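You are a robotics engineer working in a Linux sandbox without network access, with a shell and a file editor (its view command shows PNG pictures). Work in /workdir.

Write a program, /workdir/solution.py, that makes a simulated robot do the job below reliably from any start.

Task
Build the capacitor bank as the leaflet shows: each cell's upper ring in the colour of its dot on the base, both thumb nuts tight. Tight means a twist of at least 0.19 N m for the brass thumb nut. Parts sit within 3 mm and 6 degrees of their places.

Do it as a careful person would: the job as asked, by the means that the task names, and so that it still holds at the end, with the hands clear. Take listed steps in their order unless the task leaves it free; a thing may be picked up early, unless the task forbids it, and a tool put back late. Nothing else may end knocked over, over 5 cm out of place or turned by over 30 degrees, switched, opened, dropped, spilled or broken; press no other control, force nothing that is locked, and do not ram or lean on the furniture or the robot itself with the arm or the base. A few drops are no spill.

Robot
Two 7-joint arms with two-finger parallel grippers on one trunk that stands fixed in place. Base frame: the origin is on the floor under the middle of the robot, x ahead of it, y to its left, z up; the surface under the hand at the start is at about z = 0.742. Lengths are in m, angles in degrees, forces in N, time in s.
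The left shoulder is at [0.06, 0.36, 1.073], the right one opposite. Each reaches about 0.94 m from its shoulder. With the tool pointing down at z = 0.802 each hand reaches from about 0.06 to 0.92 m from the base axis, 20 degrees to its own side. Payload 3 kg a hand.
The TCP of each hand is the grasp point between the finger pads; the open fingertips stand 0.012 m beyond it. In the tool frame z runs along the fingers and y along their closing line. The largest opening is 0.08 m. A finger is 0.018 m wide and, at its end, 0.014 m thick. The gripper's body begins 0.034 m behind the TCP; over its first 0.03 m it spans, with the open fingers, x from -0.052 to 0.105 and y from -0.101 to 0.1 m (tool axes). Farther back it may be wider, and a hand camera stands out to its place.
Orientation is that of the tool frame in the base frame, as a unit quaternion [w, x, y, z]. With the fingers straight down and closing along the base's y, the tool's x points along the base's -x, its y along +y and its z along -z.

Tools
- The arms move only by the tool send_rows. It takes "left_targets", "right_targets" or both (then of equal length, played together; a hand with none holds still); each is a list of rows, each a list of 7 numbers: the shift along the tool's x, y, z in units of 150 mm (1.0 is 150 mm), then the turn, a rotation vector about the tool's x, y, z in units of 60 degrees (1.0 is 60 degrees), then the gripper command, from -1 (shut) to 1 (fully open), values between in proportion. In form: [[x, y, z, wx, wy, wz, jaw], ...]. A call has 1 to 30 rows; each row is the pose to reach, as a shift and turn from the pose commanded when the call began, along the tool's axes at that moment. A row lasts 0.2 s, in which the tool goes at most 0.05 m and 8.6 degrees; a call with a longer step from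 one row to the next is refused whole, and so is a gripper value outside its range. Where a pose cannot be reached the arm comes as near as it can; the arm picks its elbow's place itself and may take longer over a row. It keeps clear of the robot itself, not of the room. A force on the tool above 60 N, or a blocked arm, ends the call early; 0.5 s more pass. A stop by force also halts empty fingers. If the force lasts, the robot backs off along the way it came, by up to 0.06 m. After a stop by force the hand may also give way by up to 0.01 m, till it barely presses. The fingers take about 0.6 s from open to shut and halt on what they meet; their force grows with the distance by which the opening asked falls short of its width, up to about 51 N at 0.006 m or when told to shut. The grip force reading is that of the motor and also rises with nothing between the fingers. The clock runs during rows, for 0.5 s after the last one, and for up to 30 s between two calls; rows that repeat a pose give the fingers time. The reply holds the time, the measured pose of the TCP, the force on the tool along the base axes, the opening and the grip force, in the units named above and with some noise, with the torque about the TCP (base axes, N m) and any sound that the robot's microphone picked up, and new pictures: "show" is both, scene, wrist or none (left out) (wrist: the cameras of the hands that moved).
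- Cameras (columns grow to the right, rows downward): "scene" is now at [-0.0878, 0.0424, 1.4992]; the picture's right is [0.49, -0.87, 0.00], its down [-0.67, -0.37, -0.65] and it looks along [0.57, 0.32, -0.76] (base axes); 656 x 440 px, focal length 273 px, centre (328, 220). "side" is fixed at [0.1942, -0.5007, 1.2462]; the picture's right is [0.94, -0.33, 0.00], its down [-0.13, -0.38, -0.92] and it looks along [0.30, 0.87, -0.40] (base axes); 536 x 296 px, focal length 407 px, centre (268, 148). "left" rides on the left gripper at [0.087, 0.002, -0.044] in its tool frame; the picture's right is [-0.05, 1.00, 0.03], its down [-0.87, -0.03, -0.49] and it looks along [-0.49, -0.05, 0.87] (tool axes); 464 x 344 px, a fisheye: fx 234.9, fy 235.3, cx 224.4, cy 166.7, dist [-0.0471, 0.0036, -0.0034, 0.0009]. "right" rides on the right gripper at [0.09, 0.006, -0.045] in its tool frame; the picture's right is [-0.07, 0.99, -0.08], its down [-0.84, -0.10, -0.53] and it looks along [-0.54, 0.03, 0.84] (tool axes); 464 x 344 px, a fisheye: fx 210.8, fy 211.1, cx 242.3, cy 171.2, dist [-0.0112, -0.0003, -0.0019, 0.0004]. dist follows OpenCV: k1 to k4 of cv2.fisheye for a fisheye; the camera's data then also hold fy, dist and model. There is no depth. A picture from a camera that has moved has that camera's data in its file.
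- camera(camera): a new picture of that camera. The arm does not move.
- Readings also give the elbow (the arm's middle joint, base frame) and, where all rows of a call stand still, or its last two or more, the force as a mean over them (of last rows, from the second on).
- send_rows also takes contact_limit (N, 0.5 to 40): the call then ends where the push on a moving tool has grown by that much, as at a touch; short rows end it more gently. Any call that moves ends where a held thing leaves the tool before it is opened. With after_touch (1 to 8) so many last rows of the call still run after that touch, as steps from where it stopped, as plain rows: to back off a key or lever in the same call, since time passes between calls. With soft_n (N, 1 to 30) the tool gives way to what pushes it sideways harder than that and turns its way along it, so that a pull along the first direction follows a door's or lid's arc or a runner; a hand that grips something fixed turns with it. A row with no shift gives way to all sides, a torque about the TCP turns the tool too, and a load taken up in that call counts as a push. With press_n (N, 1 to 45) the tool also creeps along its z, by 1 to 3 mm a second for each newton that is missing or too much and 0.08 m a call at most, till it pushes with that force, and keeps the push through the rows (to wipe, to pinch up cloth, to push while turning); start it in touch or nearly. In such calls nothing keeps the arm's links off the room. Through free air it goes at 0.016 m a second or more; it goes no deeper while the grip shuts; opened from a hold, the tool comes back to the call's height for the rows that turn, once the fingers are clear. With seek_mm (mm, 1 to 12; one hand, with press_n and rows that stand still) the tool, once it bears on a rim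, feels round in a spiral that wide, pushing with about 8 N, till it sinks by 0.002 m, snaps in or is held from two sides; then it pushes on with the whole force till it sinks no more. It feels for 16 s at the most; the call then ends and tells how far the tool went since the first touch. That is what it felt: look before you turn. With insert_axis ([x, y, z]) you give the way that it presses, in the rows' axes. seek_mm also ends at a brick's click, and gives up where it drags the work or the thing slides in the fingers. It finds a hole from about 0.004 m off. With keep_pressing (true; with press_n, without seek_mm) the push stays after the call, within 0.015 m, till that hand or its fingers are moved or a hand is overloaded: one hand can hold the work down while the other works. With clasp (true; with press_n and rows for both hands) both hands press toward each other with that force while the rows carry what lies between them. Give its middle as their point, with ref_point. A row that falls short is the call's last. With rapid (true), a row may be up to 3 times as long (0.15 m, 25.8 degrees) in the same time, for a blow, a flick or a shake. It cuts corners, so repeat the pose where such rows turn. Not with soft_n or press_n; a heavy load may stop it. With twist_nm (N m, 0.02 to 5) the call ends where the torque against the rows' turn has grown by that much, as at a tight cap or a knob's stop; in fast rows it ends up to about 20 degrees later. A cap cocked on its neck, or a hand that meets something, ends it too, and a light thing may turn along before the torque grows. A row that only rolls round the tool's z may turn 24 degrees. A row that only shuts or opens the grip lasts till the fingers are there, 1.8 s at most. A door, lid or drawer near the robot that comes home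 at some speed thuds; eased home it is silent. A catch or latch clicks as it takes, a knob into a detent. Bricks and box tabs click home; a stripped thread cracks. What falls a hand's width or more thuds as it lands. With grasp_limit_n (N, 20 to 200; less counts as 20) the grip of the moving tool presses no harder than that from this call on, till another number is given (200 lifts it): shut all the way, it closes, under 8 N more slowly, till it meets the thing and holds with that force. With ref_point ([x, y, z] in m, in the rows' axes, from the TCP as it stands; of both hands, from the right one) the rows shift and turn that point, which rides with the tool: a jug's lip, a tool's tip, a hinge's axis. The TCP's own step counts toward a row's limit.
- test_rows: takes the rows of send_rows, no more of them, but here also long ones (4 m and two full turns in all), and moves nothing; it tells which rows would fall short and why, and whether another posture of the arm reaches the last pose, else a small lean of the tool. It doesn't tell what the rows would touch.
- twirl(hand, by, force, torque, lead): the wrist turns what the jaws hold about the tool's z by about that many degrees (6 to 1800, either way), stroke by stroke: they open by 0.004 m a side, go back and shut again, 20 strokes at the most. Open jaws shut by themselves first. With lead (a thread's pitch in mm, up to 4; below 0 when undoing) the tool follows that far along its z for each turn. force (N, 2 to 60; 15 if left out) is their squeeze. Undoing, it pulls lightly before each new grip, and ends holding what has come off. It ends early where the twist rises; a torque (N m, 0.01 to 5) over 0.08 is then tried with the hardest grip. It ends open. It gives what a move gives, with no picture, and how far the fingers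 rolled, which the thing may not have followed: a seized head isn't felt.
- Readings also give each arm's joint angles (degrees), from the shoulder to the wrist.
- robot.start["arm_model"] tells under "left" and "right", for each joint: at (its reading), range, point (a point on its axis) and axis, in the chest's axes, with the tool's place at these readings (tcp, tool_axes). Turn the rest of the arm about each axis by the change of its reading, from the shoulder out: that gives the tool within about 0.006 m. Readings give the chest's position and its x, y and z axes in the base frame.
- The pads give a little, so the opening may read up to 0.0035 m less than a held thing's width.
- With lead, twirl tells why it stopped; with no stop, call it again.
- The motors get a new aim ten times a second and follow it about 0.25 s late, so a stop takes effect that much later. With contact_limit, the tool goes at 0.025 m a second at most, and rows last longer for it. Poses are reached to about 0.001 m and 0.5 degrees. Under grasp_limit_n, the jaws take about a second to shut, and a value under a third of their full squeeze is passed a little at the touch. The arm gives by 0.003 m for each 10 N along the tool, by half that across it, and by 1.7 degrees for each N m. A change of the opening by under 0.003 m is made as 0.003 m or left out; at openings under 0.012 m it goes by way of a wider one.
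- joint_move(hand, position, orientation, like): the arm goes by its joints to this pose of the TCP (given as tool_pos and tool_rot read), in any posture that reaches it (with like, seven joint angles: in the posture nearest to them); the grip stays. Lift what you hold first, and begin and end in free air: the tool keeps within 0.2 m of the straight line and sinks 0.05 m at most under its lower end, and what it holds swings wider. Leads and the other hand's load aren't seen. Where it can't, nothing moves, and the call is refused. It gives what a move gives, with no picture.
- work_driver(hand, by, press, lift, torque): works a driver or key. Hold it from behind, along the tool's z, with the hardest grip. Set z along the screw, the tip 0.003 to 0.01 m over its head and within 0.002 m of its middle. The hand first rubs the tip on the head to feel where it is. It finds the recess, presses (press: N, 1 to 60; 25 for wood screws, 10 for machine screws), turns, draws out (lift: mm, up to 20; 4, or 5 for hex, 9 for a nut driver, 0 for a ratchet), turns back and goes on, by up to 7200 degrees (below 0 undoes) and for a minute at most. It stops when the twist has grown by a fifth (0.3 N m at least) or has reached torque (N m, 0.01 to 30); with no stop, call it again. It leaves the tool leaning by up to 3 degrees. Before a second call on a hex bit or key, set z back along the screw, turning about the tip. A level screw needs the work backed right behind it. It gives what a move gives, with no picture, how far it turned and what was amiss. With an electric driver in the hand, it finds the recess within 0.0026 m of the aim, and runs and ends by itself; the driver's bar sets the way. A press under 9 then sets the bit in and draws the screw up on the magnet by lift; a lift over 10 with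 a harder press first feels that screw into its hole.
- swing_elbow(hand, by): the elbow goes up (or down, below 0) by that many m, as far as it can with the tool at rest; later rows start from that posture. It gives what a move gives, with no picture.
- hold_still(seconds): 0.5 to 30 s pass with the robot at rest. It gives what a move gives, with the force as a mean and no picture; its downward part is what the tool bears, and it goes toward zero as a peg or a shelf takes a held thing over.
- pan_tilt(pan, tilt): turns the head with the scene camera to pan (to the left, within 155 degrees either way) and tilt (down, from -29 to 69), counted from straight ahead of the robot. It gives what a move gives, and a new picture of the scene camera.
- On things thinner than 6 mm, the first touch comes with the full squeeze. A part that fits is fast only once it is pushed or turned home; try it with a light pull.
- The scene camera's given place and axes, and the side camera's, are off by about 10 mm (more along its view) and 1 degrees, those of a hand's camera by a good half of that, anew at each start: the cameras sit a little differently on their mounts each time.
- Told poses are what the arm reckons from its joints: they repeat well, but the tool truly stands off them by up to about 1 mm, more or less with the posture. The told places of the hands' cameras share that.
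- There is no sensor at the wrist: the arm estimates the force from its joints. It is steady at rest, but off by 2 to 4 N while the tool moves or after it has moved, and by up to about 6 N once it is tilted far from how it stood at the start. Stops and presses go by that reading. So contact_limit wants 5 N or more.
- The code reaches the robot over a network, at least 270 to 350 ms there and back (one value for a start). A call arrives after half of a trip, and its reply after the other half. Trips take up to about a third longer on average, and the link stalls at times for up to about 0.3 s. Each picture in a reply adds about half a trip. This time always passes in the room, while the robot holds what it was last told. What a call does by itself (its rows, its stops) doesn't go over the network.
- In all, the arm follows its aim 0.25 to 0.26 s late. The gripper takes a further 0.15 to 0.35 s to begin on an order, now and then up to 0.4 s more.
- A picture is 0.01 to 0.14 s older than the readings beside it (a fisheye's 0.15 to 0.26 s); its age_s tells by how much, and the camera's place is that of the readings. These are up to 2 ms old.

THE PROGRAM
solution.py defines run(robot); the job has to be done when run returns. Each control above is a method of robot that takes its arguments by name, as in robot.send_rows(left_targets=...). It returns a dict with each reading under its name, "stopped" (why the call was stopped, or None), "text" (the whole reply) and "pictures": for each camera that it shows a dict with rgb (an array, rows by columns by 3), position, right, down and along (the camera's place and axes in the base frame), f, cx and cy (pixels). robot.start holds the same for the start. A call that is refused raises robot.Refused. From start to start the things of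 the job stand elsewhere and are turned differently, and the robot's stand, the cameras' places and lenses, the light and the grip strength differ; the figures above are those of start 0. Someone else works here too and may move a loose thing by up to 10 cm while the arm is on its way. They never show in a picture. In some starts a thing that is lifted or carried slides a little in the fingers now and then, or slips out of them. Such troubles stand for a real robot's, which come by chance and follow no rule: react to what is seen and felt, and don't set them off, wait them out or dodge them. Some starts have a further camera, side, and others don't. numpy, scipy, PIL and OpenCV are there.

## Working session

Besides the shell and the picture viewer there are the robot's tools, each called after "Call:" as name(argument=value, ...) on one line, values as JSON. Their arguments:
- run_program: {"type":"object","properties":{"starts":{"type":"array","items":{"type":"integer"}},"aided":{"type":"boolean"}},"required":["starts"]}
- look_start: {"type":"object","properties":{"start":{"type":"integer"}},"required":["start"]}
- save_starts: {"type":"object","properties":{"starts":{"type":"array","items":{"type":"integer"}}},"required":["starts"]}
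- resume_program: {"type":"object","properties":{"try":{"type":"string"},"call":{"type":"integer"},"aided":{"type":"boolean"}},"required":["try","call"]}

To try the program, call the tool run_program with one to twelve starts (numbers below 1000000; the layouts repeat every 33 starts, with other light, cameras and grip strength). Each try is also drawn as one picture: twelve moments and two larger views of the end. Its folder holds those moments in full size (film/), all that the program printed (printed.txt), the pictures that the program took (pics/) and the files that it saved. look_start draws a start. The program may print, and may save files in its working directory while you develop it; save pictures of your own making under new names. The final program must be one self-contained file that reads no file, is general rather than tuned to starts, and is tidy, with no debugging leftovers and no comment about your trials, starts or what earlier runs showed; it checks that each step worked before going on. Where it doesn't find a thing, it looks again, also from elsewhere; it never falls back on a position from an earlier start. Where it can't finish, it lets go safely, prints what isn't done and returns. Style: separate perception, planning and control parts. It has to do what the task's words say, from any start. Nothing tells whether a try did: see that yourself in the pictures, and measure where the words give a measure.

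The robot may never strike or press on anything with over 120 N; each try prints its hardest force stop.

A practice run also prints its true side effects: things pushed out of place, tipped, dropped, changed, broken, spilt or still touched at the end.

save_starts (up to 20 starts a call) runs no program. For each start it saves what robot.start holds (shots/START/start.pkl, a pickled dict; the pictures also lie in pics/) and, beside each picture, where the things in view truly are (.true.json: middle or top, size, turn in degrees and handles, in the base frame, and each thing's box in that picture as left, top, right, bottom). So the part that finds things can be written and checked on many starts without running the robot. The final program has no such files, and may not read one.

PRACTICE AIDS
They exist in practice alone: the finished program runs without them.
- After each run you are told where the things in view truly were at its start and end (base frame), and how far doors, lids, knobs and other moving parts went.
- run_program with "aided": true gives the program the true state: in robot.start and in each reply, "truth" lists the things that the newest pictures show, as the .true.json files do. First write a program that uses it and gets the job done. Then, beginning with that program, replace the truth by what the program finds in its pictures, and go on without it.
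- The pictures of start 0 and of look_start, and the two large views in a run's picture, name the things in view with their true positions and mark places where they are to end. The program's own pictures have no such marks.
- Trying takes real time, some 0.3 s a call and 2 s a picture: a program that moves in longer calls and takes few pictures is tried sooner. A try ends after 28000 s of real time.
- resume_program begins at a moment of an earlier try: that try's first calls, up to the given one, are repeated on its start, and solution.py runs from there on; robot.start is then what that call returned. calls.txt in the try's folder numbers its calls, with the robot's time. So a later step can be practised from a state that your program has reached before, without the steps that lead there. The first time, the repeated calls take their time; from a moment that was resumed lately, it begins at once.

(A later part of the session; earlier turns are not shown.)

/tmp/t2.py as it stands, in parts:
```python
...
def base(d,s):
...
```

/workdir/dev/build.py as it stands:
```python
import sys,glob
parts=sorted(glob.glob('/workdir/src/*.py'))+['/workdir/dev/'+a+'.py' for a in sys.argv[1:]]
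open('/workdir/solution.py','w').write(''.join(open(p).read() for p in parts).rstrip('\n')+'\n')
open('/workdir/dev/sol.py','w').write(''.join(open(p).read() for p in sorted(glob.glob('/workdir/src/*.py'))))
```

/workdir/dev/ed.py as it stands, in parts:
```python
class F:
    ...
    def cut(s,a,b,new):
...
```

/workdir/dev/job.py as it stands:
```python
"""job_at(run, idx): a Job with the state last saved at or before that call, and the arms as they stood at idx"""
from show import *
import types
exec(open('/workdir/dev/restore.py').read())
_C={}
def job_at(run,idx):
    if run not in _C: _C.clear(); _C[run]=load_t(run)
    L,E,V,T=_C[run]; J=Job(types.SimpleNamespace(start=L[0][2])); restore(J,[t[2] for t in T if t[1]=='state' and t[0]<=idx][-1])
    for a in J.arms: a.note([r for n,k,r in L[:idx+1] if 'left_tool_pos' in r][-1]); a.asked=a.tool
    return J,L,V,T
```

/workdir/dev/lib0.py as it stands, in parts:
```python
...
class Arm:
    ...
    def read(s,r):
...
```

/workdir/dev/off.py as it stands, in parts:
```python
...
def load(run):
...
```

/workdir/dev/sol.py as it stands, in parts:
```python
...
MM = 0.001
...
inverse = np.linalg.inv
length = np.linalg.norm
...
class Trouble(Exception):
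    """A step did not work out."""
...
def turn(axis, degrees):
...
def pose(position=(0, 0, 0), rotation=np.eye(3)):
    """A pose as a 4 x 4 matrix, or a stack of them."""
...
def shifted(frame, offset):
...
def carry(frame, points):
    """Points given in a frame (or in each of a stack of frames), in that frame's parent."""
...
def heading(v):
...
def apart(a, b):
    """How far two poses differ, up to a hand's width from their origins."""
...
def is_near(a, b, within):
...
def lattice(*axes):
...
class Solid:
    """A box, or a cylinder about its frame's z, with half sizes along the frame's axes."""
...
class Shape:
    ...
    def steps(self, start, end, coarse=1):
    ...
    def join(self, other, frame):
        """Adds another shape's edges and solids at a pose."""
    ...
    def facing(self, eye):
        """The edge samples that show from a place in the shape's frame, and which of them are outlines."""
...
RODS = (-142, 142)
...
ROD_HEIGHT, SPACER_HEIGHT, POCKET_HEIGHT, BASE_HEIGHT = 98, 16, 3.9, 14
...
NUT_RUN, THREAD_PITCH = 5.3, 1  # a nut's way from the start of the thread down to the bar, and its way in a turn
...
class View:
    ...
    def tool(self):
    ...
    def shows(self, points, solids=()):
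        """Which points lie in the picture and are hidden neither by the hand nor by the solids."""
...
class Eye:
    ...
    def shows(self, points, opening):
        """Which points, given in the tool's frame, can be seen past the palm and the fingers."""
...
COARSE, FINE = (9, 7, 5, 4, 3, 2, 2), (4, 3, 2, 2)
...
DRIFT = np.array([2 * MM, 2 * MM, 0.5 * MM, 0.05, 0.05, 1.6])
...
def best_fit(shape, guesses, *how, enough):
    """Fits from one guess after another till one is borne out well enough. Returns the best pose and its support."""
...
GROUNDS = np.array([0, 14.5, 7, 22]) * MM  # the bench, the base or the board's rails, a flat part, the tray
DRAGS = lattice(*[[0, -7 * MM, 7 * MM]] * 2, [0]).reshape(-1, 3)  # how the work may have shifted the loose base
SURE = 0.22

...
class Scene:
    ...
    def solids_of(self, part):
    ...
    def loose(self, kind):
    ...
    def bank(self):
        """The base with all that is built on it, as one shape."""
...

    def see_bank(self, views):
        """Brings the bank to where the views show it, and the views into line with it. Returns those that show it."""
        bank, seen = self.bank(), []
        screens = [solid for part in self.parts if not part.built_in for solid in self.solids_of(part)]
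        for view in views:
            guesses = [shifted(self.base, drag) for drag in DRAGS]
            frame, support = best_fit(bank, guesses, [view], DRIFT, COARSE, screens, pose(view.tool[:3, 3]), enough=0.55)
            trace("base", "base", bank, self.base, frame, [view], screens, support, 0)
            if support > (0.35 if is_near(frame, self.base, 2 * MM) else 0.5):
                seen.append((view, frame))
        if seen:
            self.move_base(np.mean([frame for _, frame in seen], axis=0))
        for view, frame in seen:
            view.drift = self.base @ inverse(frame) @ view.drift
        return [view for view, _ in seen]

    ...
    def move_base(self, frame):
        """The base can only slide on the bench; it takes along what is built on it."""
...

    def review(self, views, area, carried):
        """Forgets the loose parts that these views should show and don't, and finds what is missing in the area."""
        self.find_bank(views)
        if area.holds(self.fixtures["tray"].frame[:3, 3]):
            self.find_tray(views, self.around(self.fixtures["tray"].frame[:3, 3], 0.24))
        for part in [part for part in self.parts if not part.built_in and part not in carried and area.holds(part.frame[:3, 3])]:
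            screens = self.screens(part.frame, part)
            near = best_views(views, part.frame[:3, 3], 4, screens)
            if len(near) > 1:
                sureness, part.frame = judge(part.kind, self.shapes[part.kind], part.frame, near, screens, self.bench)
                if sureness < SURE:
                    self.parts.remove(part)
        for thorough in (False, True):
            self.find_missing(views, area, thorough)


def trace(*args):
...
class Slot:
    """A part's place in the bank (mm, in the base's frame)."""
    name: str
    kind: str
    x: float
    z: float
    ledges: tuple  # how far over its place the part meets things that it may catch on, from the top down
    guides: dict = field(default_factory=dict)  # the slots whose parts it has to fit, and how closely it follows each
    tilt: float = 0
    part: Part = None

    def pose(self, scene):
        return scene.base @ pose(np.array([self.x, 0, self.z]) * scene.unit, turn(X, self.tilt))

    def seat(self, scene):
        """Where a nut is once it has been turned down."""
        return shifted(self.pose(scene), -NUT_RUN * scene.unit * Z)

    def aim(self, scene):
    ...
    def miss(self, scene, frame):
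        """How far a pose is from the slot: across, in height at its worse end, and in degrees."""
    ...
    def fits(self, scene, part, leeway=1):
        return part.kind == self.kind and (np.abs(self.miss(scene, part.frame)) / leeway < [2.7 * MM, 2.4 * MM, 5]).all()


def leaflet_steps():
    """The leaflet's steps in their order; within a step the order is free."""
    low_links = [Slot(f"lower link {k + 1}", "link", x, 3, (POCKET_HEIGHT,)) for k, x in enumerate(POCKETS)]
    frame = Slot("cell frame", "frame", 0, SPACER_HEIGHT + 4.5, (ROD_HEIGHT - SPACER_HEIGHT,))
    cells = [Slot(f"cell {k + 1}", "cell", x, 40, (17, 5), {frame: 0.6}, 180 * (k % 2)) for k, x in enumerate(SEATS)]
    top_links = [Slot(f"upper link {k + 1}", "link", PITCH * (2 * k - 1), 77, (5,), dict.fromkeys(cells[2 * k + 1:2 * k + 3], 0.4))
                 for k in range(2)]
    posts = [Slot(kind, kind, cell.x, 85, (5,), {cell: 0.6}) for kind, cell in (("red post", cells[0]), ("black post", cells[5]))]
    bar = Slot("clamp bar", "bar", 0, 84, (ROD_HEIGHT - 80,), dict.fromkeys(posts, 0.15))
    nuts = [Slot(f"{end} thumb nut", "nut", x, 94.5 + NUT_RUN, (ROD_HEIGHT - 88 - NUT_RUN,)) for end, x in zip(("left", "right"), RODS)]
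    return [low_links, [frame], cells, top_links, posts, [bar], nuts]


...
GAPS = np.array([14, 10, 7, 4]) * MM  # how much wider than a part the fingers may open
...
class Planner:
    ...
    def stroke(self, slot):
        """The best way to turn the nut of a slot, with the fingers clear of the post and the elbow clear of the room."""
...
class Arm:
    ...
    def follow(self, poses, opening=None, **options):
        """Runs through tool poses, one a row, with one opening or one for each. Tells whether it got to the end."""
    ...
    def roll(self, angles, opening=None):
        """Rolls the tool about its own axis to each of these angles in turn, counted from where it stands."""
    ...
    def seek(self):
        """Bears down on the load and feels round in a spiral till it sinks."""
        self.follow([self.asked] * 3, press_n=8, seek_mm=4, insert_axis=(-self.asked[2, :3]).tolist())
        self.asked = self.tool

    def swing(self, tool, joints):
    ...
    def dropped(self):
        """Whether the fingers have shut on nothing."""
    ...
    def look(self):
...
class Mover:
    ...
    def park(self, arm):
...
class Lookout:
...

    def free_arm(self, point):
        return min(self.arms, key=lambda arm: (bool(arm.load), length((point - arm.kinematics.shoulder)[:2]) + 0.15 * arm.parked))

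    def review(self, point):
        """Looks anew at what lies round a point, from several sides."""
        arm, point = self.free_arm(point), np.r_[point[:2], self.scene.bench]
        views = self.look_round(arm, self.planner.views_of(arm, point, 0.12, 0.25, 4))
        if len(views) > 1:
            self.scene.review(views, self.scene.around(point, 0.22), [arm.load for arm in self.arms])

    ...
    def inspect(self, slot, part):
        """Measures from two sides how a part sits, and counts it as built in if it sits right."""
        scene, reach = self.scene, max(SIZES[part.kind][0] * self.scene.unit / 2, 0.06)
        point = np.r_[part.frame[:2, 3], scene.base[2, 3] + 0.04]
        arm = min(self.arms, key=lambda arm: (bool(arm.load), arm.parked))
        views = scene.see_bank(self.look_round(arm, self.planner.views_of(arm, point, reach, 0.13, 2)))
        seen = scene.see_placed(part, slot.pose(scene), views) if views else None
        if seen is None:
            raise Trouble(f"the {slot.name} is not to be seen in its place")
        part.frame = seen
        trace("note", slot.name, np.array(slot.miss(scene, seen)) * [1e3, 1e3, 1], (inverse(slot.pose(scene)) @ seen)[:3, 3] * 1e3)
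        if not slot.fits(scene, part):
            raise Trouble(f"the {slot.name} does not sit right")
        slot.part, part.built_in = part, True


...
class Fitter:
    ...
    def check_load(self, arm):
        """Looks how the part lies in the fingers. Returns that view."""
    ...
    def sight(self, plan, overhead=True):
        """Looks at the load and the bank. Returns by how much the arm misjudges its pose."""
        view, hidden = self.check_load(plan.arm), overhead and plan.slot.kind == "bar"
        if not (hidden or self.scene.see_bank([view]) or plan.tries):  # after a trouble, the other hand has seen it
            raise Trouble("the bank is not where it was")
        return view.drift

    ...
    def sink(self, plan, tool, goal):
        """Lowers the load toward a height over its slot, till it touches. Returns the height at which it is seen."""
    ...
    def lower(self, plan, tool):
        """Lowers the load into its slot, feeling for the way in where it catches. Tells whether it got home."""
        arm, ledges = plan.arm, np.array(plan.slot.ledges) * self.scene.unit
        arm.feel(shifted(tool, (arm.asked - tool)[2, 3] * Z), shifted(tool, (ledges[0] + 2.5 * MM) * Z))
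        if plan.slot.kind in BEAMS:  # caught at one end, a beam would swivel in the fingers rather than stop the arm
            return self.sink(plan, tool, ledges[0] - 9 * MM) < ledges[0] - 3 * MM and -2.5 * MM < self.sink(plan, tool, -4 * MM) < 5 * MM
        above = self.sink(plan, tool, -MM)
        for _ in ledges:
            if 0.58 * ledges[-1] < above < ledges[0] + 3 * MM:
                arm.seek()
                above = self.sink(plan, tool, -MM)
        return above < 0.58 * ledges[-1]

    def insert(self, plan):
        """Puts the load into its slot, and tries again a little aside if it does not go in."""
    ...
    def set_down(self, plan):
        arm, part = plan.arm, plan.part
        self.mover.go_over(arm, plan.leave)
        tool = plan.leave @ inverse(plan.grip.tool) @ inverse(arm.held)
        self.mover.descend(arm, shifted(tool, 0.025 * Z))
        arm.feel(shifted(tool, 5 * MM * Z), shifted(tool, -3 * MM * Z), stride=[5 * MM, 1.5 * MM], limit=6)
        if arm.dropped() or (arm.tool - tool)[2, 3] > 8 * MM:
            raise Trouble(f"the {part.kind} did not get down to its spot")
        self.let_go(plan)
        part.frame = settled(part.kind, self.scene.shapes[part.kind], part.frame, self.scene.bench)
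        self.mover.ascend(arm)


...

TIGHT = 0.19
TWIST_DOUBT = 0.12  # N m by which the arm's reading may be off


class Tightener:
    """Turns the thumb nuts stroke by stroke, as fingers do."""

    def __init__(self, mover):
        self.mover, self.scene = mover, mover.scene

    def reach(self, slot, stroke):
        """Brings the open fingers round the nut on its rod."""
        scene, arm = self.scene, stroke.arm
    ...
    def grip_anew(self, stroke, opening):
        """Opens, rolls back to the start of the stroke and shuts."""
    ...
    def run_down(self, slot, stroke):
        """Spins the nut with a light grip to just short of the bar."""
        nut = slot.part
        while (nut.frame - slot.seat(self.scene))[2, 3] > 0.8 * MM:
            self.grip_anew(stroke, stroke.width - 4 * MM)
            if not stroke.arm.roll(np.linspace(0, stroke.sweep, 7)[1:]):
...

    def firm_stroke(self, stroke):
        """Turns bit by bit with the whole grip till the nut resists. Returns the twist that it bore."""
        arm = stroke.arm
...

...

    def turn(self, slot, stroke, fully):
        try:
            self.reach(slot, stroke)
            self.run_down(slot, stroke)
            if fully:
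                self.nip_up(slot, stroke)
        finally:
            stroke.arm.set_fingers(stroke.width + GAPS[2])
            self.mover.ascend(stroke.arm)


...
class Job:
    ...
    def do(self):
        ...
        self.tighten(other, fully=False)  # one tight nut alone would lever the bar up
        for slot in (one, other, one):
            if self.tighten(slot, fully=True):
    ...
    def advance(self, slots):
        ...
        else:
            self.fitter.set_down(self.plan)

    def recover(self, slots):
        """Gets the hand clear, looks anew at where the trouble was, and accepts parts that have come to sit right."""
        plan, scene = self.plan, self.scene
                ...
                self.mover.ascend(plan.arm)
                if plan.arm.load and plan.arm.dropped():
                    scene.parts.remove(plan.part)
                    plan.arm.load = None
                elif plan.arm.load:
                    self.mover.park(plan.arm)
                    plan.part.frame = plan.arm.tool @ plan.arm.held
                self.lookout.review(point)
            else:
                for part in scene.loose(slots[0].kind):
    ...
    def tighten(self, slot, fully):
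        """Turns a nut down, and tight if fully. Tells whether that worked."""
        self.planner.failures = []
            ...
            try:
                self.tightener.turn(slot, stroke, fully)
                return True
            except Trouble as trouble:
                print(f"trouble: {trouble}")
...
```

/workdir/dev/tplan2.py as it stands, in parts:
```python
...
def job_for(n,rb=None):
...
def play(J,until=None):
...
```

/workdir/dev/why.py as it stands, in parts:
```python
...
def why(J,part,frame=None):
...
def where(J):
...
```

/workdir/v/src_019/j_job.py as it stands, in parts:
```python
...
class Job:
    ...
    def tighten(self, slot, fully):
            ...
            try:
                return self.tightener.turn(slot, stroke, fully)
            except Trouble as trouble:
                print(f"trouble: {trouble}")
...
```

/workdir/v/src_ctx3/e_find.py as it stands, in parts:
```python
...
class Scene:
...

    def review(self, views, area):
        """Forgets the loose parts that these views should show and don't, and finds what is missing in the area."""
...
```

```bash
cd /workdir && export OMP_NUM_THREADS=1 OPENBLAS_NUM_THREADS=1 && cat > dev/errs.py <<'E'
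import sys,glob,pickle,re,numpy as np
from scipy.spatial.transform import Rotation as R
np.set_printoptions(suppress=True,precision=2,linewidth=200)
out=[]
for d in sorted(glob.glob('/workdir/runs/020_start*')):
    L=pickle.load(open(d+'/log.pkl','rb')); txt=open(d+'/out.txt').read(); kind=None
    for line in txt.split('\n'):
        m=re.match(r'(left|right) hand: (.*) to (.*)',line)
        if m: side,kind=m[1],m[3]
        m=re.match(r'\s+\[(\d+)\] sink \[(.*?)\] (\w+)',line)
        if m:
            i=int(m[1]); e2=np.array(m[2].split(),float)
            if 'seek_mm' in L[i-2][1] or L[i-2][0]!='send_rows': continue
            p2=np.array(L[i][2]['pictures'][side]['position']); p2=np.array(L[i-1][2][side+'_tool_pos']); p1=np.array(L[i-2][2][side+'_tool_pos'])
            e1=e2+(p1-p2)*1e3; sh=np.array([.06,.36 if side=='left' else -.36]); u=p2[:2]-sh; u/=np.linalg.norm(u); M=np.array([u,[-u[1],u[0]]])
            out.append((kind[:5],m[3]=='True',*(M@e1[:2]),*(M@e2[:2]),e2[2]))
for k in sorted({o[0] for o in out}):
    a=np.array([o[2:] for o in out if o[0]==k]); print(k,len(a),'e1',a[:,:2].mean(0),a[:,:2].std(0),'e2',a[:,2:4].mean(0),a[:,2:4].std(0),'e2-e1',(a[:,2:4]-a[:,:2]).mean(0),(a[:,2:4]-a[:,:2]).std(0))
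a=np.array([o[2:] for o in out if o[0]=='lower' and o[6]>2.5]); print(a)
E
python3 dev/errs.py
```

```text
black 11 e1 [-0.02  0.01] [0.29 0.37] e2 [0.13 0.07] [0.36 0.28] e2-e1 [0.15 0.06] [0.18 0.15]
cell  85 e1 [-0.03 -0.01] [0.38 0.37] e2 [0.17 0.02] [0.33 0.27] e2-e1 [0.2  0.03] [0.29 0.3 ]
clamp 14 e1 [ 0.01 -0.04] [0.34 0.3 ] e2 [-0.05 -0.15] [0.32 0.42] e2-e1 [-0.06 -0.11] [0.32 0.53]
left  11 e1 [-0.1   0.17] [0.39 0.41] e2 [-0.26  0.19] [0.32 0.3 ] e2-e1 [-0.16  0.02] [0.36 0.31]
lower 39 e1 [-0.04 -0.09] [0.36 0.41] e2 [ 0.21 -0.03] [0.37 0.38] e2-e1 [0.26 0.06] [0.3  0.25]
red p 15 e1 [0.15 0.02] [0.31 0.47] e2 [0.41 0.05] [0.37 0.32] e2-e1 [0.26 0.02] [0.4  0.33]
right 18 e1 [0.06 0.06] [0.31 0.44] e2 [-0.19 -0.01] [0.42 0.44] e2-e1 [-0.25 -0.07] [0.32 0.51]
upper 23 e1 [-0.04 -0.21] [0.35 0.5 ] e2 [ 0.11 -0.1 ] [0.3  0.27] e2-e1 [0.14 0.11] [0.18 0.38]
[[ 0.34 -0.3   0.97 -0.26  3.6 ]
 [ 0.09 -0.18  0.76 -0.41  3.4 ]
 [ 0.37 -0.43  0.57 -0.44  4.  ]
 [ 0.01 -0.1   0.5   0.03  3.7 ]
 [ 0.05 -0.8   0.84 -0.55  4.  ]
 [-0.6   0.08 -0.13 -0.07  3.3 ]
 [ 0.39 -0.31  0.75 -0.53  4.3 ]
 [-0.13  0.06  0.55  0.53  3.5 ]
 [ 0.08  1.12  0.    1.3   4.4 ]
 [-0.72  0.09 -0.11 -0.43  3.7 ]
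 [-0.11  0.49  0.41  0.17  4.5 ]]
```

```bash
cd /workdir && export OMP_NUM_THREADS=1 OPENBLAS_NUM_THREADS=1 && cat > dev/tb.py <<'E'
import sys; sys.path.insert(0,'/workdir/dev')
from job import *
import glob,os
for d in sorted(glob.glob('/workdir/runs/020_start*')):
    run=os.path.basename(d); T=pickle.load(open(d+'/trace.pkl','rb'))
    for t in T:
        if t[1]=='base' and t[6]<0.47:
            J,L,V,_=job_at(run,t[0]); S=J.scene; bank=S.bank(); v=V[t[0]]
            e,o=bank.facing(carry(inverse(t[3]),v.place)); m=v.shows(carry(t[3],e[:,0]),[Solid(*s) for s in t[5]])
            print(run[4:],t[0],'sup %.2f'%t[6],'n',m.sum(),'worth %.0f'%np.where(o,1,.6)[m].sum(),'apart %.1f'%(apart(t[3],t[4])*1e3),'built',sum(p.built_in for p in S.parts))
E
python3 dev/tb.py
```

```text
start33 151 sup 0.37 n 361 worth 313 apart 6.4 built 2
start33 218 sup 0.43 n 81 worth 79 apart 0.8 built 4
start33 594 sup 0.42 n 386 worth 316 apart 12.1 built 16
start38 111 sup 0.45 n 528 worth 450 apart 3.1 built 0
start39 130 sup 0.00 n 51 worth 42 apart 0.0 built 1
start39 130 sup 0.25 n 51 worth 42 apart 5.7 built 1
start39 163 sup 0.46 n 454 worth 388 apart 9.5 built 1
start39 336 sup 0.18 n 85 worth 75 apart 14.7 built 5
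start39 353 sup 0.44 n 140 worth 122 apart 2.2 built 5
start39 539 sup 0.46 n 1571 worth 1364 apart 16.2 built 10
start39 552 sup 0.45 n 112 worth 99 apart 0.9 built 10
start39 564 sup 0.00 n 0 worth 0 apart 0.0 built 10
start39 613 sup 0.00 n 0 worth 0 apart 0.0 built 10
start39 613 sup 0.05 n 0 worth 0 apart 12.3 built 10
start39 613 sup 0.00 n 0 worth 0 apart 0.0 built 10
start39 625 sup 0.00 n 1266 worth 1064 apart 0.0 built 10
start39 625 sup 0.18 n 1266 worth 1064 apart 1.7 built 10
start39 674 sup 0.04 n 9 worth 9 apart 8.6 built 10
start39 687 sup 0.15 n 800 worth 675 apart 7.9 built 10
start39 687 sup 0.19 n 800 worth 675 apart 6.6 built 10
start39 687 sup 0.00 n 800 worth 675 apart 0.0 built 10
start39 736 sup 0.00 n 569 worth 483 apart 0.0 built 10
start42 207 sup 0.39 n 107 worth 90 apart 0.3 built 4
start42 539 sup 0.20 n 38 worth 36 apart 3.4 built 14
start44 288 sup 0.36 n 440 worth 376 apart 1.3 built 6
start44 520 sup 0.42 n 416 worth 338 apart 0.8 built 16
start45 192 sup 0.00 n 0 worth 0 apart 0.0 built 4
start45 209 sup 0.04 n 6 worth 5 apart 10.9 built 4
start67 744 sup 0.09 n 1341 worth 1119 apart 5.7 built 17
start67 744 sup 0.14 n 1341 worth 1119 apart 12.7 built 17
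start67 744 sup 0.08 n 1341 worth 1119 apart 18.8 built 17
start67 744 sup 0.12 n 1341 worth 1119 apart 4.1 built 17
start67 748 sup 0.20 n 1018 worth 899 apart 14.2 built 17
start67 829 sup 0.23 n 960 worth 852 apart 1.2 built 17
```

```bash
cd /workdir && for r in runs/020_start*; do echo -n "${r#runs/} "; awk '/nut to (left|right)/{p=1} /turning the/{p=0} p' $r/out.txt | grep -E ' sink |went since|trouble|\] (left|right) thumb' | sed -E 's/ +/ /g; s/\[ /[/g; s/ \]/]/g; s/KEY the (left|right) tool went since the first touch:/went/; s/sink //; s/False/F/; s/True/T/; s/miss//; s/thumb nut//' | tr -d '\n' | cut -c1-1100; echo; done; cat dev/nuts.py | head -20
```

```text
020_start33  [533] [0.2 0.1 2.1] T  [0.3 2.3 0.2] [541] left  [0.3 2.2 1.1] [-0.1 0.3 1.9] [572] [-0.3 0.3 1.9] T  [0.6 2.4 0.] [580] right  [0.5 3.5 3.5] [-0.4 0.4 2.6]trouble: the right  does not sit right [600] right  [0.8 2.5 1.9] [0.3 0.7 2.1]trouble: the right  does not sit right [616] [-0.6 0. 3.3] T  [0.8 3.1 0.4] [617] went [-0.0026, -0.0027, 0.0] [619] [-3.4 -2.7 3.4] T  [1. 3. 0.3] [624] [0. -0.7 4.8] T  [0.7 4.9 0.1] [625] went [-0.0019, -0.0002, 0.0] [627] [-1.8 -0.6 2.8] T  [1. 2.9 0.3] [632] [-0.9 -0.4 2.9] T  [1.3 3.3 0.4] [633] went [-0.0029, -0.0001, 0.0] [635] [-3.4 -0.3 2.8] T  [1.3 2.9 0.3] [640] [0.7 0.2 6.4] T  [1.9 6.5 0.5] [641] went [-0.004, -0.0059, -0.0034] [643] [-2.8 -5.9 3.2] T  [1.2 2.9 0.2]trouble: the right  does not go introuble: the left arm stopped on its way: stopped (left hand): the held thing left the tool; the commanded pose is now the measured onetrouble: the nut has slipped [677] [-0.1 0.1 2.5] T  [0.6 2.4 0.2] [685] right  [0.4 2.6 3.2] [0.2 0.3 1.9]trouble: the right  does not sit right [705] right  [0.6 2.6 1.7] [0.5 0.3 2.2]trouble: the right  does 

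020_start38  [543] [-0.6 -0. 1.5] T  [0.1 1.6 0.2] [551] left  [0.6 1.7 1.1] [0.2 0.5 1.5] [568] [0.4 -0.2 1.2] T  [0.8 0.8 0.1] [576] right  [0.4 2.6 2.3] [-0.4 -0.2 2.1]trouble: the right  does not sit right [595] right  [0.4 2.3 1.5] [-0. 0.4 1.9]

020_start39 
020_start40  [532] [-1. 0.6 0.1] T  [0.6 0.2 0.2] [540] right  [0.1 -0. 0.] [-0. -0.1 -0.]trouble: the nut is not where it was [574] [0.1 0.1 -0.4] T  [0.2 -0.4 0.3] [582] left  [0.2 -0. 0.] [0. -0.2 -0.]

020_start41  [508] [-0.9 -0.3 1.3] T  [1.5 1.6 0.3] [516] right  [0.3 0. 0.] [0.2 0. 0.] [534] [-0.7 0.2 0.7] T  [0.3 0.6 0.1] [542] left  [0.3 0. 0.] [0.1 0.3 0.]

020_start42  [602] [-0.4 -0.2 0.4] T  [0.7 1. 0.3] [610] right  [0.6 2.1 2.] [-0.3 -0.5 1.6] [627] [-0.9 -0. 1.1] T  [0.2 1.1 0.2] [635] left  [0.3 0. 0.] [-0.3 -0.1 0.]

020_start43  [587] [0. 0. 0.4] T  [0.1 0.1 0.1] [595] right  [0.2 0. 0.] [0.2 -0. 0.] [611] [-0.4 0.1 0.] T  [0.2 -0. 0.2] [619] left  [0.1 -0. 0.] [-0.1 -0. -0.]

020_start44  [512] [0.1 -0.8 -0.1] T  [0.9 -0.1 0.] [520] right  [0.8 0. 0.] [0.8 0.3 0.] [551] [-0.1 -0.4 0.5] T  [0.6 0.4 0.1] [559] left  [0.7 0. 0.] [0.6 -0.3 0.]

020_start45  [532] [-0.2 0.6 0.2] T  [0.6 0.2 0.4] [540] left  [0.6 0. 0.] [-0.5 0.2 0.] [557] [-0.5 0.2 0.9] T  [0.6 0.9 0.4] [565] right  [0.3 0. 0.] [0.1 0.2 0.]

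020_start46  [517] [-0.3 0.3 1.5] T  [0.2 1.8 0.3] [525] right  [0.1 2.1 1.1] [-0.1 0.1 1.8] [556] [0.2 0.1 0.5] T  [1. 0.9 0.1] [564] left  [2.8 4.1 6.3] [-2.8 0.1 2.7]trouble: the left  does not sit right [583] left  [0.6 2.1 0.9] [-0.5 -0.3 1.9]

020_start56  [551] [-0.2 0.7 0.] T  [0.4 0.3 0.3] [559] left  [0.5 0. 0.] [-0.5 -0.2 0.] [589] [-0.2 0.5 0.4] T  [0.5 0.5 0.1] [597] right  [0.7 0. 0.] [-0.6 0.5 0.]

020_start67 trouble: the nut is not where it was [566] [0.1 0.1 -0.4] F  [0.2 -0.1 0.3] [574] right  [0.5 -0. 0.] [-0. 0.5 -0.] [590] [-0.2 -0.3 -0.] T  [0.4 0.1 0.1] [598] left  [0.4 -0. 0.] [-0.4 0.1 -0.]

import pickle,sys
L=pickle.load(open(f'/workdir/runs/{sys.argv[1]}/log.pkl','rb'))
for i,(n,k,r) in enumerate(L):
    if n=='camera' and i>=int(sys.argv[2]):
        print(i,[(t['name'][:5],[round(x*1e3,1) for x in t.get('middle',t.get('centre'))],*[v for kk,v in t.items() if 'turn' in kk or 'tilt' in kk or 'yaw' in kk]) for t in r.get('truth',[]) if 'nut' in t['name'] or 'bar' in t['name']])
```

```bash
cd /workdir && export OMP_NUM_THREADS=1 OPENBLAS_NUM_THREADS=1 && cat > dev/nutz.py <<'E'
"""per nut visit: true height of the nut over the bar top at every stroke"""
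import sys,pickle,numpy as np,glob,re
for d in sorted(sum((glob.glob('/workdir/runs/'+a+'*') for a in sys.argv[1:]),[])):
    L=pickle.load(open(d+'/log.pkl','rb')); T=pickle.load(open(d+'/trace.pkl','rb')); sc=[t[2]['scale'] for t in T if t[1]=='state'][0]; o=[]; gap=0
    for i,(n,k,r) in enumerate(L):
        if n=='joint_move' and o and o[-1]!='|': o.append('|')
        if n!='send_rows' or 'refused' in r: continue
        side='left' if 'left_targets' in k else 'right'; rows=np.array(k[side+'_targets'])
        if len(rows)>3 and abs(rows[:,:5]).max()<1e-6 and rows[-1,6]<rows[0,6]-.01:
            tr=r.get('truth') or []; p=np.array(r[side+'_tool_pos']); nn=[t for t in tr if 'nut' in t['name'] and np.linalg.norm(np.array(t['centre'])-p)<.03]; b=[t for t in tr if t['name']=='clamp bar']
            if nn and b: o.append(('F' if rows[-1,6]==-1 else '')+'%.1f'%((nn[0]['centre'][2]-b[0]['centre'][2])*1e3-10.5*sc))
            else: o.append('F' if rows[-1,6]==-1 else '.')
    print(d[-7:],'%.3f'%sc,' '.join(o).replace('. ','.'))
E
python3 dev/nutz.py 019 020
```

```text
start22 1.055 
start23 1.075 
start25 0.937 .............| 5.2 4.2 4.2 4.2 3.2 3.2 3.2 2.2 2.2 2.2 1.2 1.2 1.2 F1.2 F0.2 F0.2 F0.2 F-0.8 | F F F | F-0.8 | F-0.8 | F |
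start27 1.042 
start29 0.964 .............| 5.9 5.9 5.9 4.9 4.9 4.9 3.9 3.9 3.9 3.9 2.9 | 2.9 2.9 2.9 F1.9 F1.9 F1.9 F0.9 F0.9 F0.9 F-1.1 F-1.1 | F F F F F F | F-0.1 | F-0.1 | F |
start31 0.934 5.2 5.2 4.2 4.2 4.2 3.2 3.2 3.2 2.2 2.2 2.2 1.2 1.2 | .............F F | F F F | F1.2 | F1.2 F0.2 F0.2 | F | F | F0.2 |
start32 1.000 
start34 0.949 
start35 0.935 .................| 6.2 6.2 5.2 5.2 5.2 4.2 4.2 4.2 4.2 3.2 3.2 3.2 2.2 F2.2 F2.2 F1.2 F1.2 F1.2 F0.2 F0.2 F0.2 F-0.8 F-0.8 | F F F | F-0.8 | F-0.8 |
start37 1.027 
start33 1.051 8.0 7.0 7.0 7.0 6.0 6.0 5.0 5.0 5.0 4.0 4.0 4.0 3.0 3.0 3.0 2.0 2.0 2.0 1.0 1.0 | .....................F F F F F | F1.0 F-0.0 F-0.0 F-0.0 | F F F |
start38 0.979 6.7 6.7 5.7 5.7 5.7 4.7 4.7 4.7 3.7 3.7 3.7 3.7 2.7 2.7 2.7 1.7 1.7 1.7 0.7 | ..................F F F F F F F F | F0.7 F0.7 F-0.3 F-0.3 | F F F |
start39 0.993 
start40 0.937 .............| 4.2 4.2 4.2 3.2 3.2 3.2 2.2 2.2 2.2 1.2 1.2 1.2 0.2 F0.2 F0.2 F0.2 F-0.8 F-0.8 F-0.8 | F F F F F | F0.2 F0.2 F0.2 |
start41 0.960 5.9 4.9 4.9 4.9 3.9 3.9 3.9 2.9 2.9 2.9 1.9 1.9 1.9 | .............F F F F F F F F F F | F0.9 F0.9 F0.9 F-0.1 F-0.1 F0.9 F0.9 F0.9 | F F F |
start42 1.032 ...................| 6.2 6.2 6.2 5.2 5.2 5.2 4.2 4.2 4.2 3.2 3.2 3.2 2.2 2.2 2.2 F1.2 F1.2 F1.2 F0.2 F0.2 F0.2 F-0.8 F-0.8 | F F F | F-0.8 F-0.8 F-0.8 |
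start43 1.013 5.4 5.4 5.4 4.4 4.4 4.4 3.4 3.4 3.4 2.4 2.4 2.4 1.4 1.4 | ..............F F F F F F | F1.4 F0.4 F0.4 F0.4 F0.4 | F F F |
start44 1.081 ...............| 5.7 5.7 5.7 4.7 4.7 4.7 3.7 3.7 2.7 2.7 2.7 1.7 1.7 1.7 0.7 F0.7 F0.7 F-0.3 F-0.3 F-0.3 F-0.3 F-0.3 F-0.3 F-0.3 | F F F F F F | F-0.3 F-0.3 F-0.3 F-0.3 F-0.3 F-0.3 |
start45 1.036 6.1 6.1 5.1 5.1 5.1 4.1 4.1 3.1 3.1 3.1 2.1 2.1 2.1 1.1 1.1 | ...............F F F F F F | F1.1 F0.1 F0.1 F0.1 F0.1 | F F F |
start46 0.990 6.6 6.6 6.6 5.6 5.6 5.6 4.6 4.6 4.6 3.6 3.6 3.6 2.6 2.6 2.6 1.6 1.6 1.6 0.6 | ....................F F F F F F | F0.6 F0.6 F-0.4 F-0.4 F-0.4 | F F F |
start56 1.075 ...............| 5.7 5.7 5.7 4.7 4.7 4.7 3.7 3.7 2.7 2.7 2.7 1.7 1.7 1.7 0.7 F0.7 F0.7 F-0.3 F-0.3 F-0.3 F-1.3 F-1.3 | F F F F F | F-0.3 F-0.3 F-0.3 |
start67 0.951 5.0 5.0 5.0 4.0 4.0 4.0 4.0 3.0 3.0 3.0 2.0 2.0 2.0 | .............F F F F F F F F F | F F F | F-1.0 F0.0 F0.0 F-1.0 F-1.0 F0.0 | F F F |
```

```bash
cd /workdir && export OMP_NUM_THREADS=1 OPENBLAS_NUM_THREADS=1 && cat > dev/aboves.py <<'E'
import sys,glob,re,collections
out=collections.defaultdict(list)
for d in sorted(sum((glob.glob('/workdir/runs/'+a+'*') for a in sys.argv[1:]),[])):
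    cur=None
    for line in open(d+'/out.txt'):
        m=re.match(r'(left|right) hand: (.*) to (.*)',line)
        if m: k=re.sub(r' ?\d|red |black |left |right ','',m[3]); cur=[d[-2:]]; out[k].append(cur)
        m=re.match(r'\s+\[(\d+)\] sink \[(.*?)\] (\w+) miss \[(.*)\]',line)
        if m: cur.append(float(m[4].split()[1]))
        if 'went since' in line and cur: cur.append('s')
        m=re.match(r'\s+\[(\d+)\] [a-z ]+\d? \[(.*?)\] \[(.*)\]',line)
        if m and cur: cur.append('=%s'%m[2].split()[1])
for k,v in out.items():
    w=[c for c in v if any(isinstance(x,float) and x>1.4 for x in c)]
    if 'nut' not in k and 'lower' not in k and 'bar' not in k and 'frame' not in k: print(k,len(v),' | '.join(' '.join(map(str,c)) for c in w))
E
python3 dev/aboves.py 019 020; grep -h STOP runs/020_start*/out.txt | sed -E 's/.*STOP//; s/row [0-9]+//; s/left|right//; s/[0-9.]+/N/g' | sort | uniq -c
```

```text
cell 134 25 2.9 s 0.4 =0. | 41 1.5 =0.
a free spot 72 
upper link 42 41 1.5 =0.
post 43 42 3.3 s 3.4 3.3 s 3.3 3.3 s 3.2 3.5 s 3.6 2.9 =-0.
      2  stopped ( hand): the held thing left the tool
      6  stopped in  ( hand): it sank and bears again, or is held from two sides
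      1  stopped in  ( hand): the held thing left the tool
```

```bash
cd /workdir && export OMP_NUM_THREADS=1 OPENBLAS_NUM_THREADS=1 && python3 - <<'E'
import pickle,glob,numpy as np
for d in ['runs/020_start33','runs/020_start42','runs/020_start43','runs/019_start25']:
    L=pickle.load(open(d+'/log.pkl','rb')); t=0
    for i,(n,k,r) in enumerate(L):
        if 'seek_mm' in k: print(d[-2:],i,round(r['clock']-t,1),r['stopped'],[(kk[:40],v) for kk,v in r.items() if not kk.startswith(('left_','right_','chest','head','left joints','right joints')) and kk not in('text','clock','truth','pictures','stopped')], [l for l in r['text'].split('\n') if ':' not in l])
        t=r.get('clock',t)
E
```

```text
33 149 18.3 None [('the left tool went since the first touch', [-0.0037, 0.006, -0.0037])] []
33 617 18.5 None [('the left tool went since the first touch', [-0.0026, -0.0027, 0.0])] []
33 625 7.5 stopped in row 3 (left hand): it sank and bears again, or is held from two sides; the commanded pose is now the measured one [('the left tool went since the first touch', [-0.0019, -0.0002, 0.0]), ('stopped in row 3 (left hand)', 'it sank and bears again, or is held from two sides; the commanded pose is now the measured one')] []
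33 633 18.4 None [('the left tool went since the first touch', [-0.0029, -0.0001, 0.0])] []
33 641 18.4 None [('the left tool went since the first touch', [-0.004, -0.0059, -0.0034])] []
42 471 18.4 None [('the left tool went since the first touch', [0.0008, 0.0004, -0.0001])] []
42 479 18.3 None [('the left tool went since the first touch', [0.0, 0.0001, -0.0001])] []
42 487 18.5 None [('the left tool went since the first touch', [-0.0003, -0.0005, 0.0])] []
42 495 18.4 None [('the left tool went since the first touch', [-0.0005, -0.0004, -0.0001])] []
43 101 18.3 None [('the left tool went since the first touch', [-0.0007, -0.0002, 0.0])] []
43 128 18.0 None [('the left tool went since the first touch', [-0.0023, 0.0027, -0.0031])] []
25 285 8.3 stopped in row 3 (right hand): it sank and bears again, or is held from two sides; the commanded pose is now the measured one [('the right tool went since the first touc', [-0.0022, 0.0002, 0.0]), ('stopped in row 3 (right hand)', 'it sank and bears again, or is held from two sides; the commanded pose is now the measured one')] []
```

```bash
cd /workdir && cat dev/ed.py && python3 - <<'E'
import sys; sys.path.insert(0,'dev')
from ed import F
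j=F('j_job')
j.r('''        view, hidden = self.check_load(plan.arm), overhead and plan.slot.kind == "bar"
        if not (hidden or self.scene.see_bank([view]) or plan.tries):  # after a trouble, the other hand has seen it
            raise Trouble("the bank is not where it was")
''','''        view, hidden = self.check_load(plan.arm), overhead and plan.slot.kind == "bar"
        if not (hidden or self.scene.see_bank([view])) and self.scene.should_show_bank(view):
            raise Trouble("the bank is not where it was")
''')
j.r('''            if 0.58 * ledges[-1] < above < ledges[0] + 3 * MM:
                arm.seek()
                above = self.sink(plan, tool, -MM)
        return above < 0.58 * ledges[-1]
''','''            if 0.55 * ledges[-1] < above < ledges[0] + 3 * MM:
                self.scene.move_base(shifted(self.scene.base, arm.seek()))  # once the load is in, the loose base goes along
                above = self.sink(plan, tool, -MM)
        return above < ledges[-1] - 0.8 * MM
''')
j.r('''        if arm.dropped() or (arm.tool - tool)[2, 3] > 8 * MM:''','''        if arm.dropped() or (arm.tool - tool)[2, 3] > (8 + 4 * plan.tries) * MM:''')
j.cut('TIGHT = 0.19','class Tightener','''TIGHT = 0.19
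TWIST_DOUBT = 0.25  # N m by which a few of the arm's readings may be off


''')
j.r('> 0.8 * MM:\n            self.grip_anew','> 1.3 * MM:\n            self.grip_anew')
j.cut('    def firm_stroke','    def turn(self, slot','''    def idle_twist(self, stroke):
        """What the arm reads while it rolls with open fingers."""
        self.grip_anew(stroke, stroke.width + GAPS[2])
        return np.mean([stroke.arm.twist for _ in range(10) if stroke.arm.roll([stroke.sweep / 10])])

    def nip_up(self, slot, stroke):
        """Turns on with the whole grip, in steps that shrink as the twist grows. Tells whether the nut got tight.

        That takes a few high readings, many lower ones (the fingers slip), or that the nut drags the whole bank round.
        """
        scene, arm, idle = self.scene, stroke.arm, self.idle_twist(stroke)
        before, twists, step, left = scene.base, [0.0] * 40, 3, 0
        for _ in range(160):
            if left < step:
                self.grip_anew(stroke, 0)
                left = stroke.sweep
            if not arm.roll([step]):
                raise Trouble(f"the hand was stopped at the {slot.name}: {arm.stopped}")
            twists, left = twists[1:] + [arm.twist - idle], left - step
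            if step < 20:
                scene.see_bank([arm.look()])
            trace("note", "nip", float(step), f"{twists[-1]:.2f} {idle:.2f}", -heading((inverse(before) @ scene.base)[:3, 0]))
            dragged = heading((inverse(scene.base) @ before)[:3, 0])
            if np.mean(twists[-3:]) > TIGHT + TWIST_DOUBT or np.mean(twists) > TIGHT or dragged > 3:
                return True
            step = min(1.5 * step, np.interp(np.mean(twists[-3:]), [0.07, 0.18, 0.33], [20, 7, 3]))
        return False

''')
j.r('''        try:
            self.reach(slot, stroke)
            self.run_down(slot, stroke)
            if fully:
                self.nip_up(slot, stroke)
''','''        """Runs a nut down, and nips it up if fully. Tells whether it is tight."""
        try:
            self.reach(slot, stroke)
            self.run_down(slot, stroke)
            return fully and self.nip_up(slot, stroke)
''')
j.r('for slot in (one, other, one):','for slot in (one, other):')
j.r('''                self.tightener.turn(slot, stroke, fully)
                return True
''','''                return self.tightener.turn(slot, stroke, fully)
''')
j.r('Tells whether that worked.','Tells whether it is tight.')
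j.r('''            self.fitter.set_down(self.plan)
''','''            self.fitter.set_down(self.plan)
            if self.plan.tries:
                self.lookout.review(self.scene.base[:3, 3])
''')
j.r('''                if plan.arm.load and plan.arm.dropped():
                    scene.parts.remove(plan.part)
                    plan.arm.load = None
                elif plan.arm.load:
                    self.mover.park(plan.arm)
                    plan.part.frame = plan.arm.tool @ plan.arm.held
                self.lookout.review(point)
''','''                if plan.arm.load and not plan.arm.dropped():
                    return  # looking round has to wait till the hand is empty
                if plan.arm.load:
                    scene.parts.remove(plan.part)
                    plan.arm.load = None
                self.lookout.review(point)
''')
h=F('h_arm')
h.r('''till it sinks."""
        self.follow([self.asked] * 3, press_n=8, seek_mm=4, insert_axis=(-self.asked[2, :3]).tolist())
        self.asked = self.tool
''','''till it sinks. Returns how far the tool went."""
        start = self.tool
        self.follow([self.asked] * 3, press_n=8, seek_mm=4, insert_axis=(-self.asked[2, :3]).tolist())
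        self.asked = self.tool
        return (self.tool - start)[:3, 3]
''')
e=F('e_find')
e.r('''        bank, seen = self.bank(), []
        screens = [solid for part in self.parts if not part.built_in for solid in self.solids_of(part)]
        for view in views:
            guesses = [shifted(self.base, drag) for drag in DRAGS]
            frame, support = best_fit(bank, guesses, [view], DRIFT, COARSE, screens, pose(view.tool[:3, 3]), enough=0.55)
            trace("base", "base", bank, self.base, frame, [view], screens, support, 0)
            if support > (0.35 if is_near(frame, self.base, 2 * MM) else 0.5):
''','''        bank, screens, seen = self.bank(), self.loose_solids(), []
        for view in views:
            hand = pose(view.tool[:3, 3])
            guesses = hand @ DRAGS @ inverse(hand) @ self.base
            frame, support = best_fit(bank, guesses, [view], DRIFT, COARSE, screens, hand, enough=0.55)
            trace("base", "base", bank, self.base, frame, [view], screens, support, 0)
            if support > (0.35 if is_near(frame, self.base, 3 * MM) else 0.5):
''')
e.r('''    def see_bank(self, views):''','''    def loose_solids(self):
        return [solid for part in self.parts if not part.built_in for solid in self.solids_of(part)]

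    def should_show_bank(self, view):
        edges, _ = self.bank().facing(carry(inverse(self.base), view.place))
        return view.shows(carry(self.base, edges[:, 0]), self.loose_solids()).sum() > 250

    def see_bank(self, views):''')
e.r('''DRAGS = lattice(*[[0, -7 * MM, 7 * MM]] * 2, [0]).reshape(-1, 3)  # how the work may have shifted the loose base
''','''# How a hand at work may have shifted or turned the loose base.
DRAGS = np.r_[pose(lattice(*[[0, -7 * MM, 7 * MM]] * 2, [0]).reshape(-1, 3)), pose(rotation=turn(Z, [3, -3, -6, -10, -15]))]
''')
e.r('def review(self, views, area, carried):','def review(self, views, area):')
e.r(' and part not in carried and',' and')
m=F('i_move')
m.r('''    def free_arm(self, point):
        return min(self.arms, key=lambda arm: (bool(arm.load), length((point - arm.kinematics.shoulder)[:2]) + 0.15 * arm.parked))

''','')
m.r('''        arm, point = self.free_arm(point), np.r_[point[:2], self.scene.bench]
''','''        point = np.r_[point[:2], self.scene.bench]
        arm = min(self.arms, key=lambda arm: length((point - arm.kinematics.shoulder)[:2]) + 0.15 * arm.parked)
''')
m.r(', [arm.load for arm in self.arms])',')')
m.r('key=lambda arm: (bool(arm.load), arm.parked))','key=lambda arm: arm.parked)')
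l=F('f_aleaflet')
l.r('''    tilt: float = 0
''','''    tilt: float = 0
    play: float = 2.4  # how far over its place the part may be seen to rest
''')
l.r('[2.7 * MM, 2.4 * MM, 5]','[2.7 * MM, self.play * MM, 5]')
l.r('''(ROD_HEIGHT - 88 - NUT_RUN,)) for end, x in zip(("left", "right"), RODS)]''','''(ROD_HEIGHT - 88 - NUT_RUN,), play=4.2)
            for end, x in zip(("left", "right"), RODS)]''')
E
grep -n -A3 'sink \[' runs/020_start38/out.txt | sed -n 1,8p | cut -c1-200; grep -E '\[(151|163)\] ~base' runs/020_start3[39]/out.txt
```

```text
class F:
    def __init__(s,name): s.p='/workdir/src/'+name+'.py'; s.t=open(s.p).read()
    def r(s,a,b):
        assert s.t.count(a)==1,(s.t.count(a),a); s.t=s.t.replace(a,b); return s.w()
    def cut(s,a,b,new):
        i=s.t.index(a); j=s.t.index(b,i+1) if b else len(s.t); s.t=s.t[:i]+new+s.t[j:]; return s.w()
    def w(s): open(s.p,'w').write(s.t); return s
24:   [108] sink [ 0.5 -0.7  3.4] True miss [1.  3.9 0.7]
25-   [109] KEY the left tool went since the first touch: [-0.0044, 0.0038, -0.0035]
26-      [111] ~kept link d [-0.  -0.1  0. ] r [-0.2 -0.  -0. ] sup 0.69 0.00
27-      [111] ~held link d [-0.9 -0.1 -0.1] r [-0.   0.5  0.1] sup 0.85 0.00
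--
44:   [133] sink [ 0.3 -0.1  0.5] True miss [0.4 0.5 0.1]
45-      [141] ~base base d [-0.3  0.4  0.3] r [-0.   0.  -0.1] sup 0.67 0.00
46-      [141] ~base base d [-0.1 -0.4 -0. ] r [-0.  -0.  -0.1] sup 0.76 0.00
runs/020_start33/out.txt:      [151] ~base base d [-0.8 -6.4 -0.2] r [-0.  -0.   0.5] sup 0.37 0.00
runs/020_start39/out.txt:      [163] ~base base d [ 0.9 -9.   0.2] r [ 0.  -0.  -0.5] sup 0.46 0.00
```

```bash
cd /workdir && export OMP_NUM_THREADS=1 OPENBLAS_NUM_THREADS=1 && python3 - <<'E'
import sys; sys.path.insert(0,'dev')
from ed import F
j=F('j_job')
j.cut('    def grip_anew','    def nip_up','''    @staticmethod
    def roll(stroke, angles, opening=None):
        """Returns the twist that the arm reads at the end."""
        if not stroke.arm.roll(angles, opening):
            raise Trouble(f"the hand was stopped at the nut: {stroke.arm.stopped}")
        return stroke.arm.twist

    def roll_back(self, stroke, opening):
        """Opens, rolls back to the start of the stroke and sets the fingers."""
        back = heading((inverse(self.scene.base @ stroke.middle) @ stroke.arm.asked)[:3, 0]) + stroke.sweep / 2
        angles = np.r_[np.linspace(0, -back, 2 + int(abs(back) / 21)), -back]
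        self.roll(stroke, [*angles, -back], [stroke.width + GAPS[2]] * len(angles) + [opening])
        if abs(stroke.arm.opening - max(opening, stroke.width)) > 4 * MM:
            raise Trouble("the fingers did not close on the nut")

    def run_down(self, slot, stroke):
        """Spins the nut with a light grip to just short of the bar."""
        nut = slot.part
        while (nut.frame - slot.seat(self.scene))[2, 3] > 1.3 * MM:
            self.roll_back(stroke, stroke.width - 4 * MM)
            self.roll(stroke, np.linspace(0, stroke.sweep, 7)[1:])
            nut.frame = shifted(nut.frame, -stroke.sweep / 360 * THREAD_PITCH * MM * Z)

    def idle_twist(self, stroke):
        """What the arm reads while it rolls with open fingers."""
        self.roll_back(stroke, stroke.width + GAPS[2])
        return np.mean([self.roll(stroke, [stroke.sweep / 10]) for _ in range(10)])

''')
j.r('def nip_up(self, slot, stroke)','def nip_up(self, stroke)').r('self.nip_up(slot, stroke)','self.nip_up(stroke)')
j.r('''                self.grip_anew(stroke, 0)
                left = stroke.sweep
            if not arm.roll([step]):
                raise Trouble(f"the hand was stopped at the {slot.name}: {arm.stopped}")
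            twists, left = twists[1:] + [arm.twist - idle], left - step
''','''                self.roll_back(stroke, 0)
                left = stroke.sweep
            twists, left = twists[1:] + [self.roll(stroke, [step]) - idle], left - step
''')
E
python3 dev/build.py rec; cat > /tmp/t.py <<'E'
import sys; sys.path.insert(0,'/workdir/dev')
from job import *
import sol
np.set_printoptions(suppress=True,precision=1)
sol.trace=lambda tag,*a: print(tag,(a[3]-a[2])[:3,3]*1e3,round(heading((inverse(a[2])@a[3])[:3,0]),1),round(a[6],2))
for run,i in (('020_start33',151),('020_start38',111),('020_start39',163)):
    J,L,V,T=job_at(run,i); S=J.scene
    S.move_base([t for t in T if t[0]==i and t[1]=='base'][0][3]); h=[t for t in T if t[0]==i and t[1]=='held'][0][4]
    pl=[t for t in T if t[0]<=i and t[1]=='plan'][-1]; min(S.loose('link'),key=lambda p:length((p.frame-pl[3])[:3,3])).frame=h
    S.move_base(shifted(S.base,L[i-2][2]['the left tool went since the first touch'])); print(len(S.see_bank([V[i]])), J.steps[0][0].miss(S,V[i].drift@h)[1])
E
python3 /tmp/t.py; python3 dev/resume.py 020_start67 598 700
```

```text
base [ 1.2 -2.1 -0.2] 0.6 0.78
1 8.41840381363794e-05
base [1.3 0.8 0.2] -0.2 0.57
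1 -0.0003427842860601639
base [ 1.5 -0.4  0.2] -0.5 0.73
1 -8.49605227016566e-05
```

```bash
cd /workdir && export OMP_NUM_THREADS=1 OPENBLAS_NUM_THREADS=1 && grep -c _resumed solution.py && cat > /tmp/w1.py <<'E'
import sys; sys.path.insert(0,'/workdir/dev')
from why import *
for n,kind in ((28,'link'),(21,'black post')):
    J=job_for(n); where(J); print(play(J)); where(J)
    for p in J.scene.loose(kind): print('take'); why(J,p)
    for s in sum(J.steps,[]):
        if s.kind==kind and s.part is None: print(s.name); why(J,J.scene.loose(kind)[0],s.pose(J.scene))
E
(python3 /tmp/w1.py > /tmp/w1.txt 2>&1 &) ; sleep 1
```

```text
2
```

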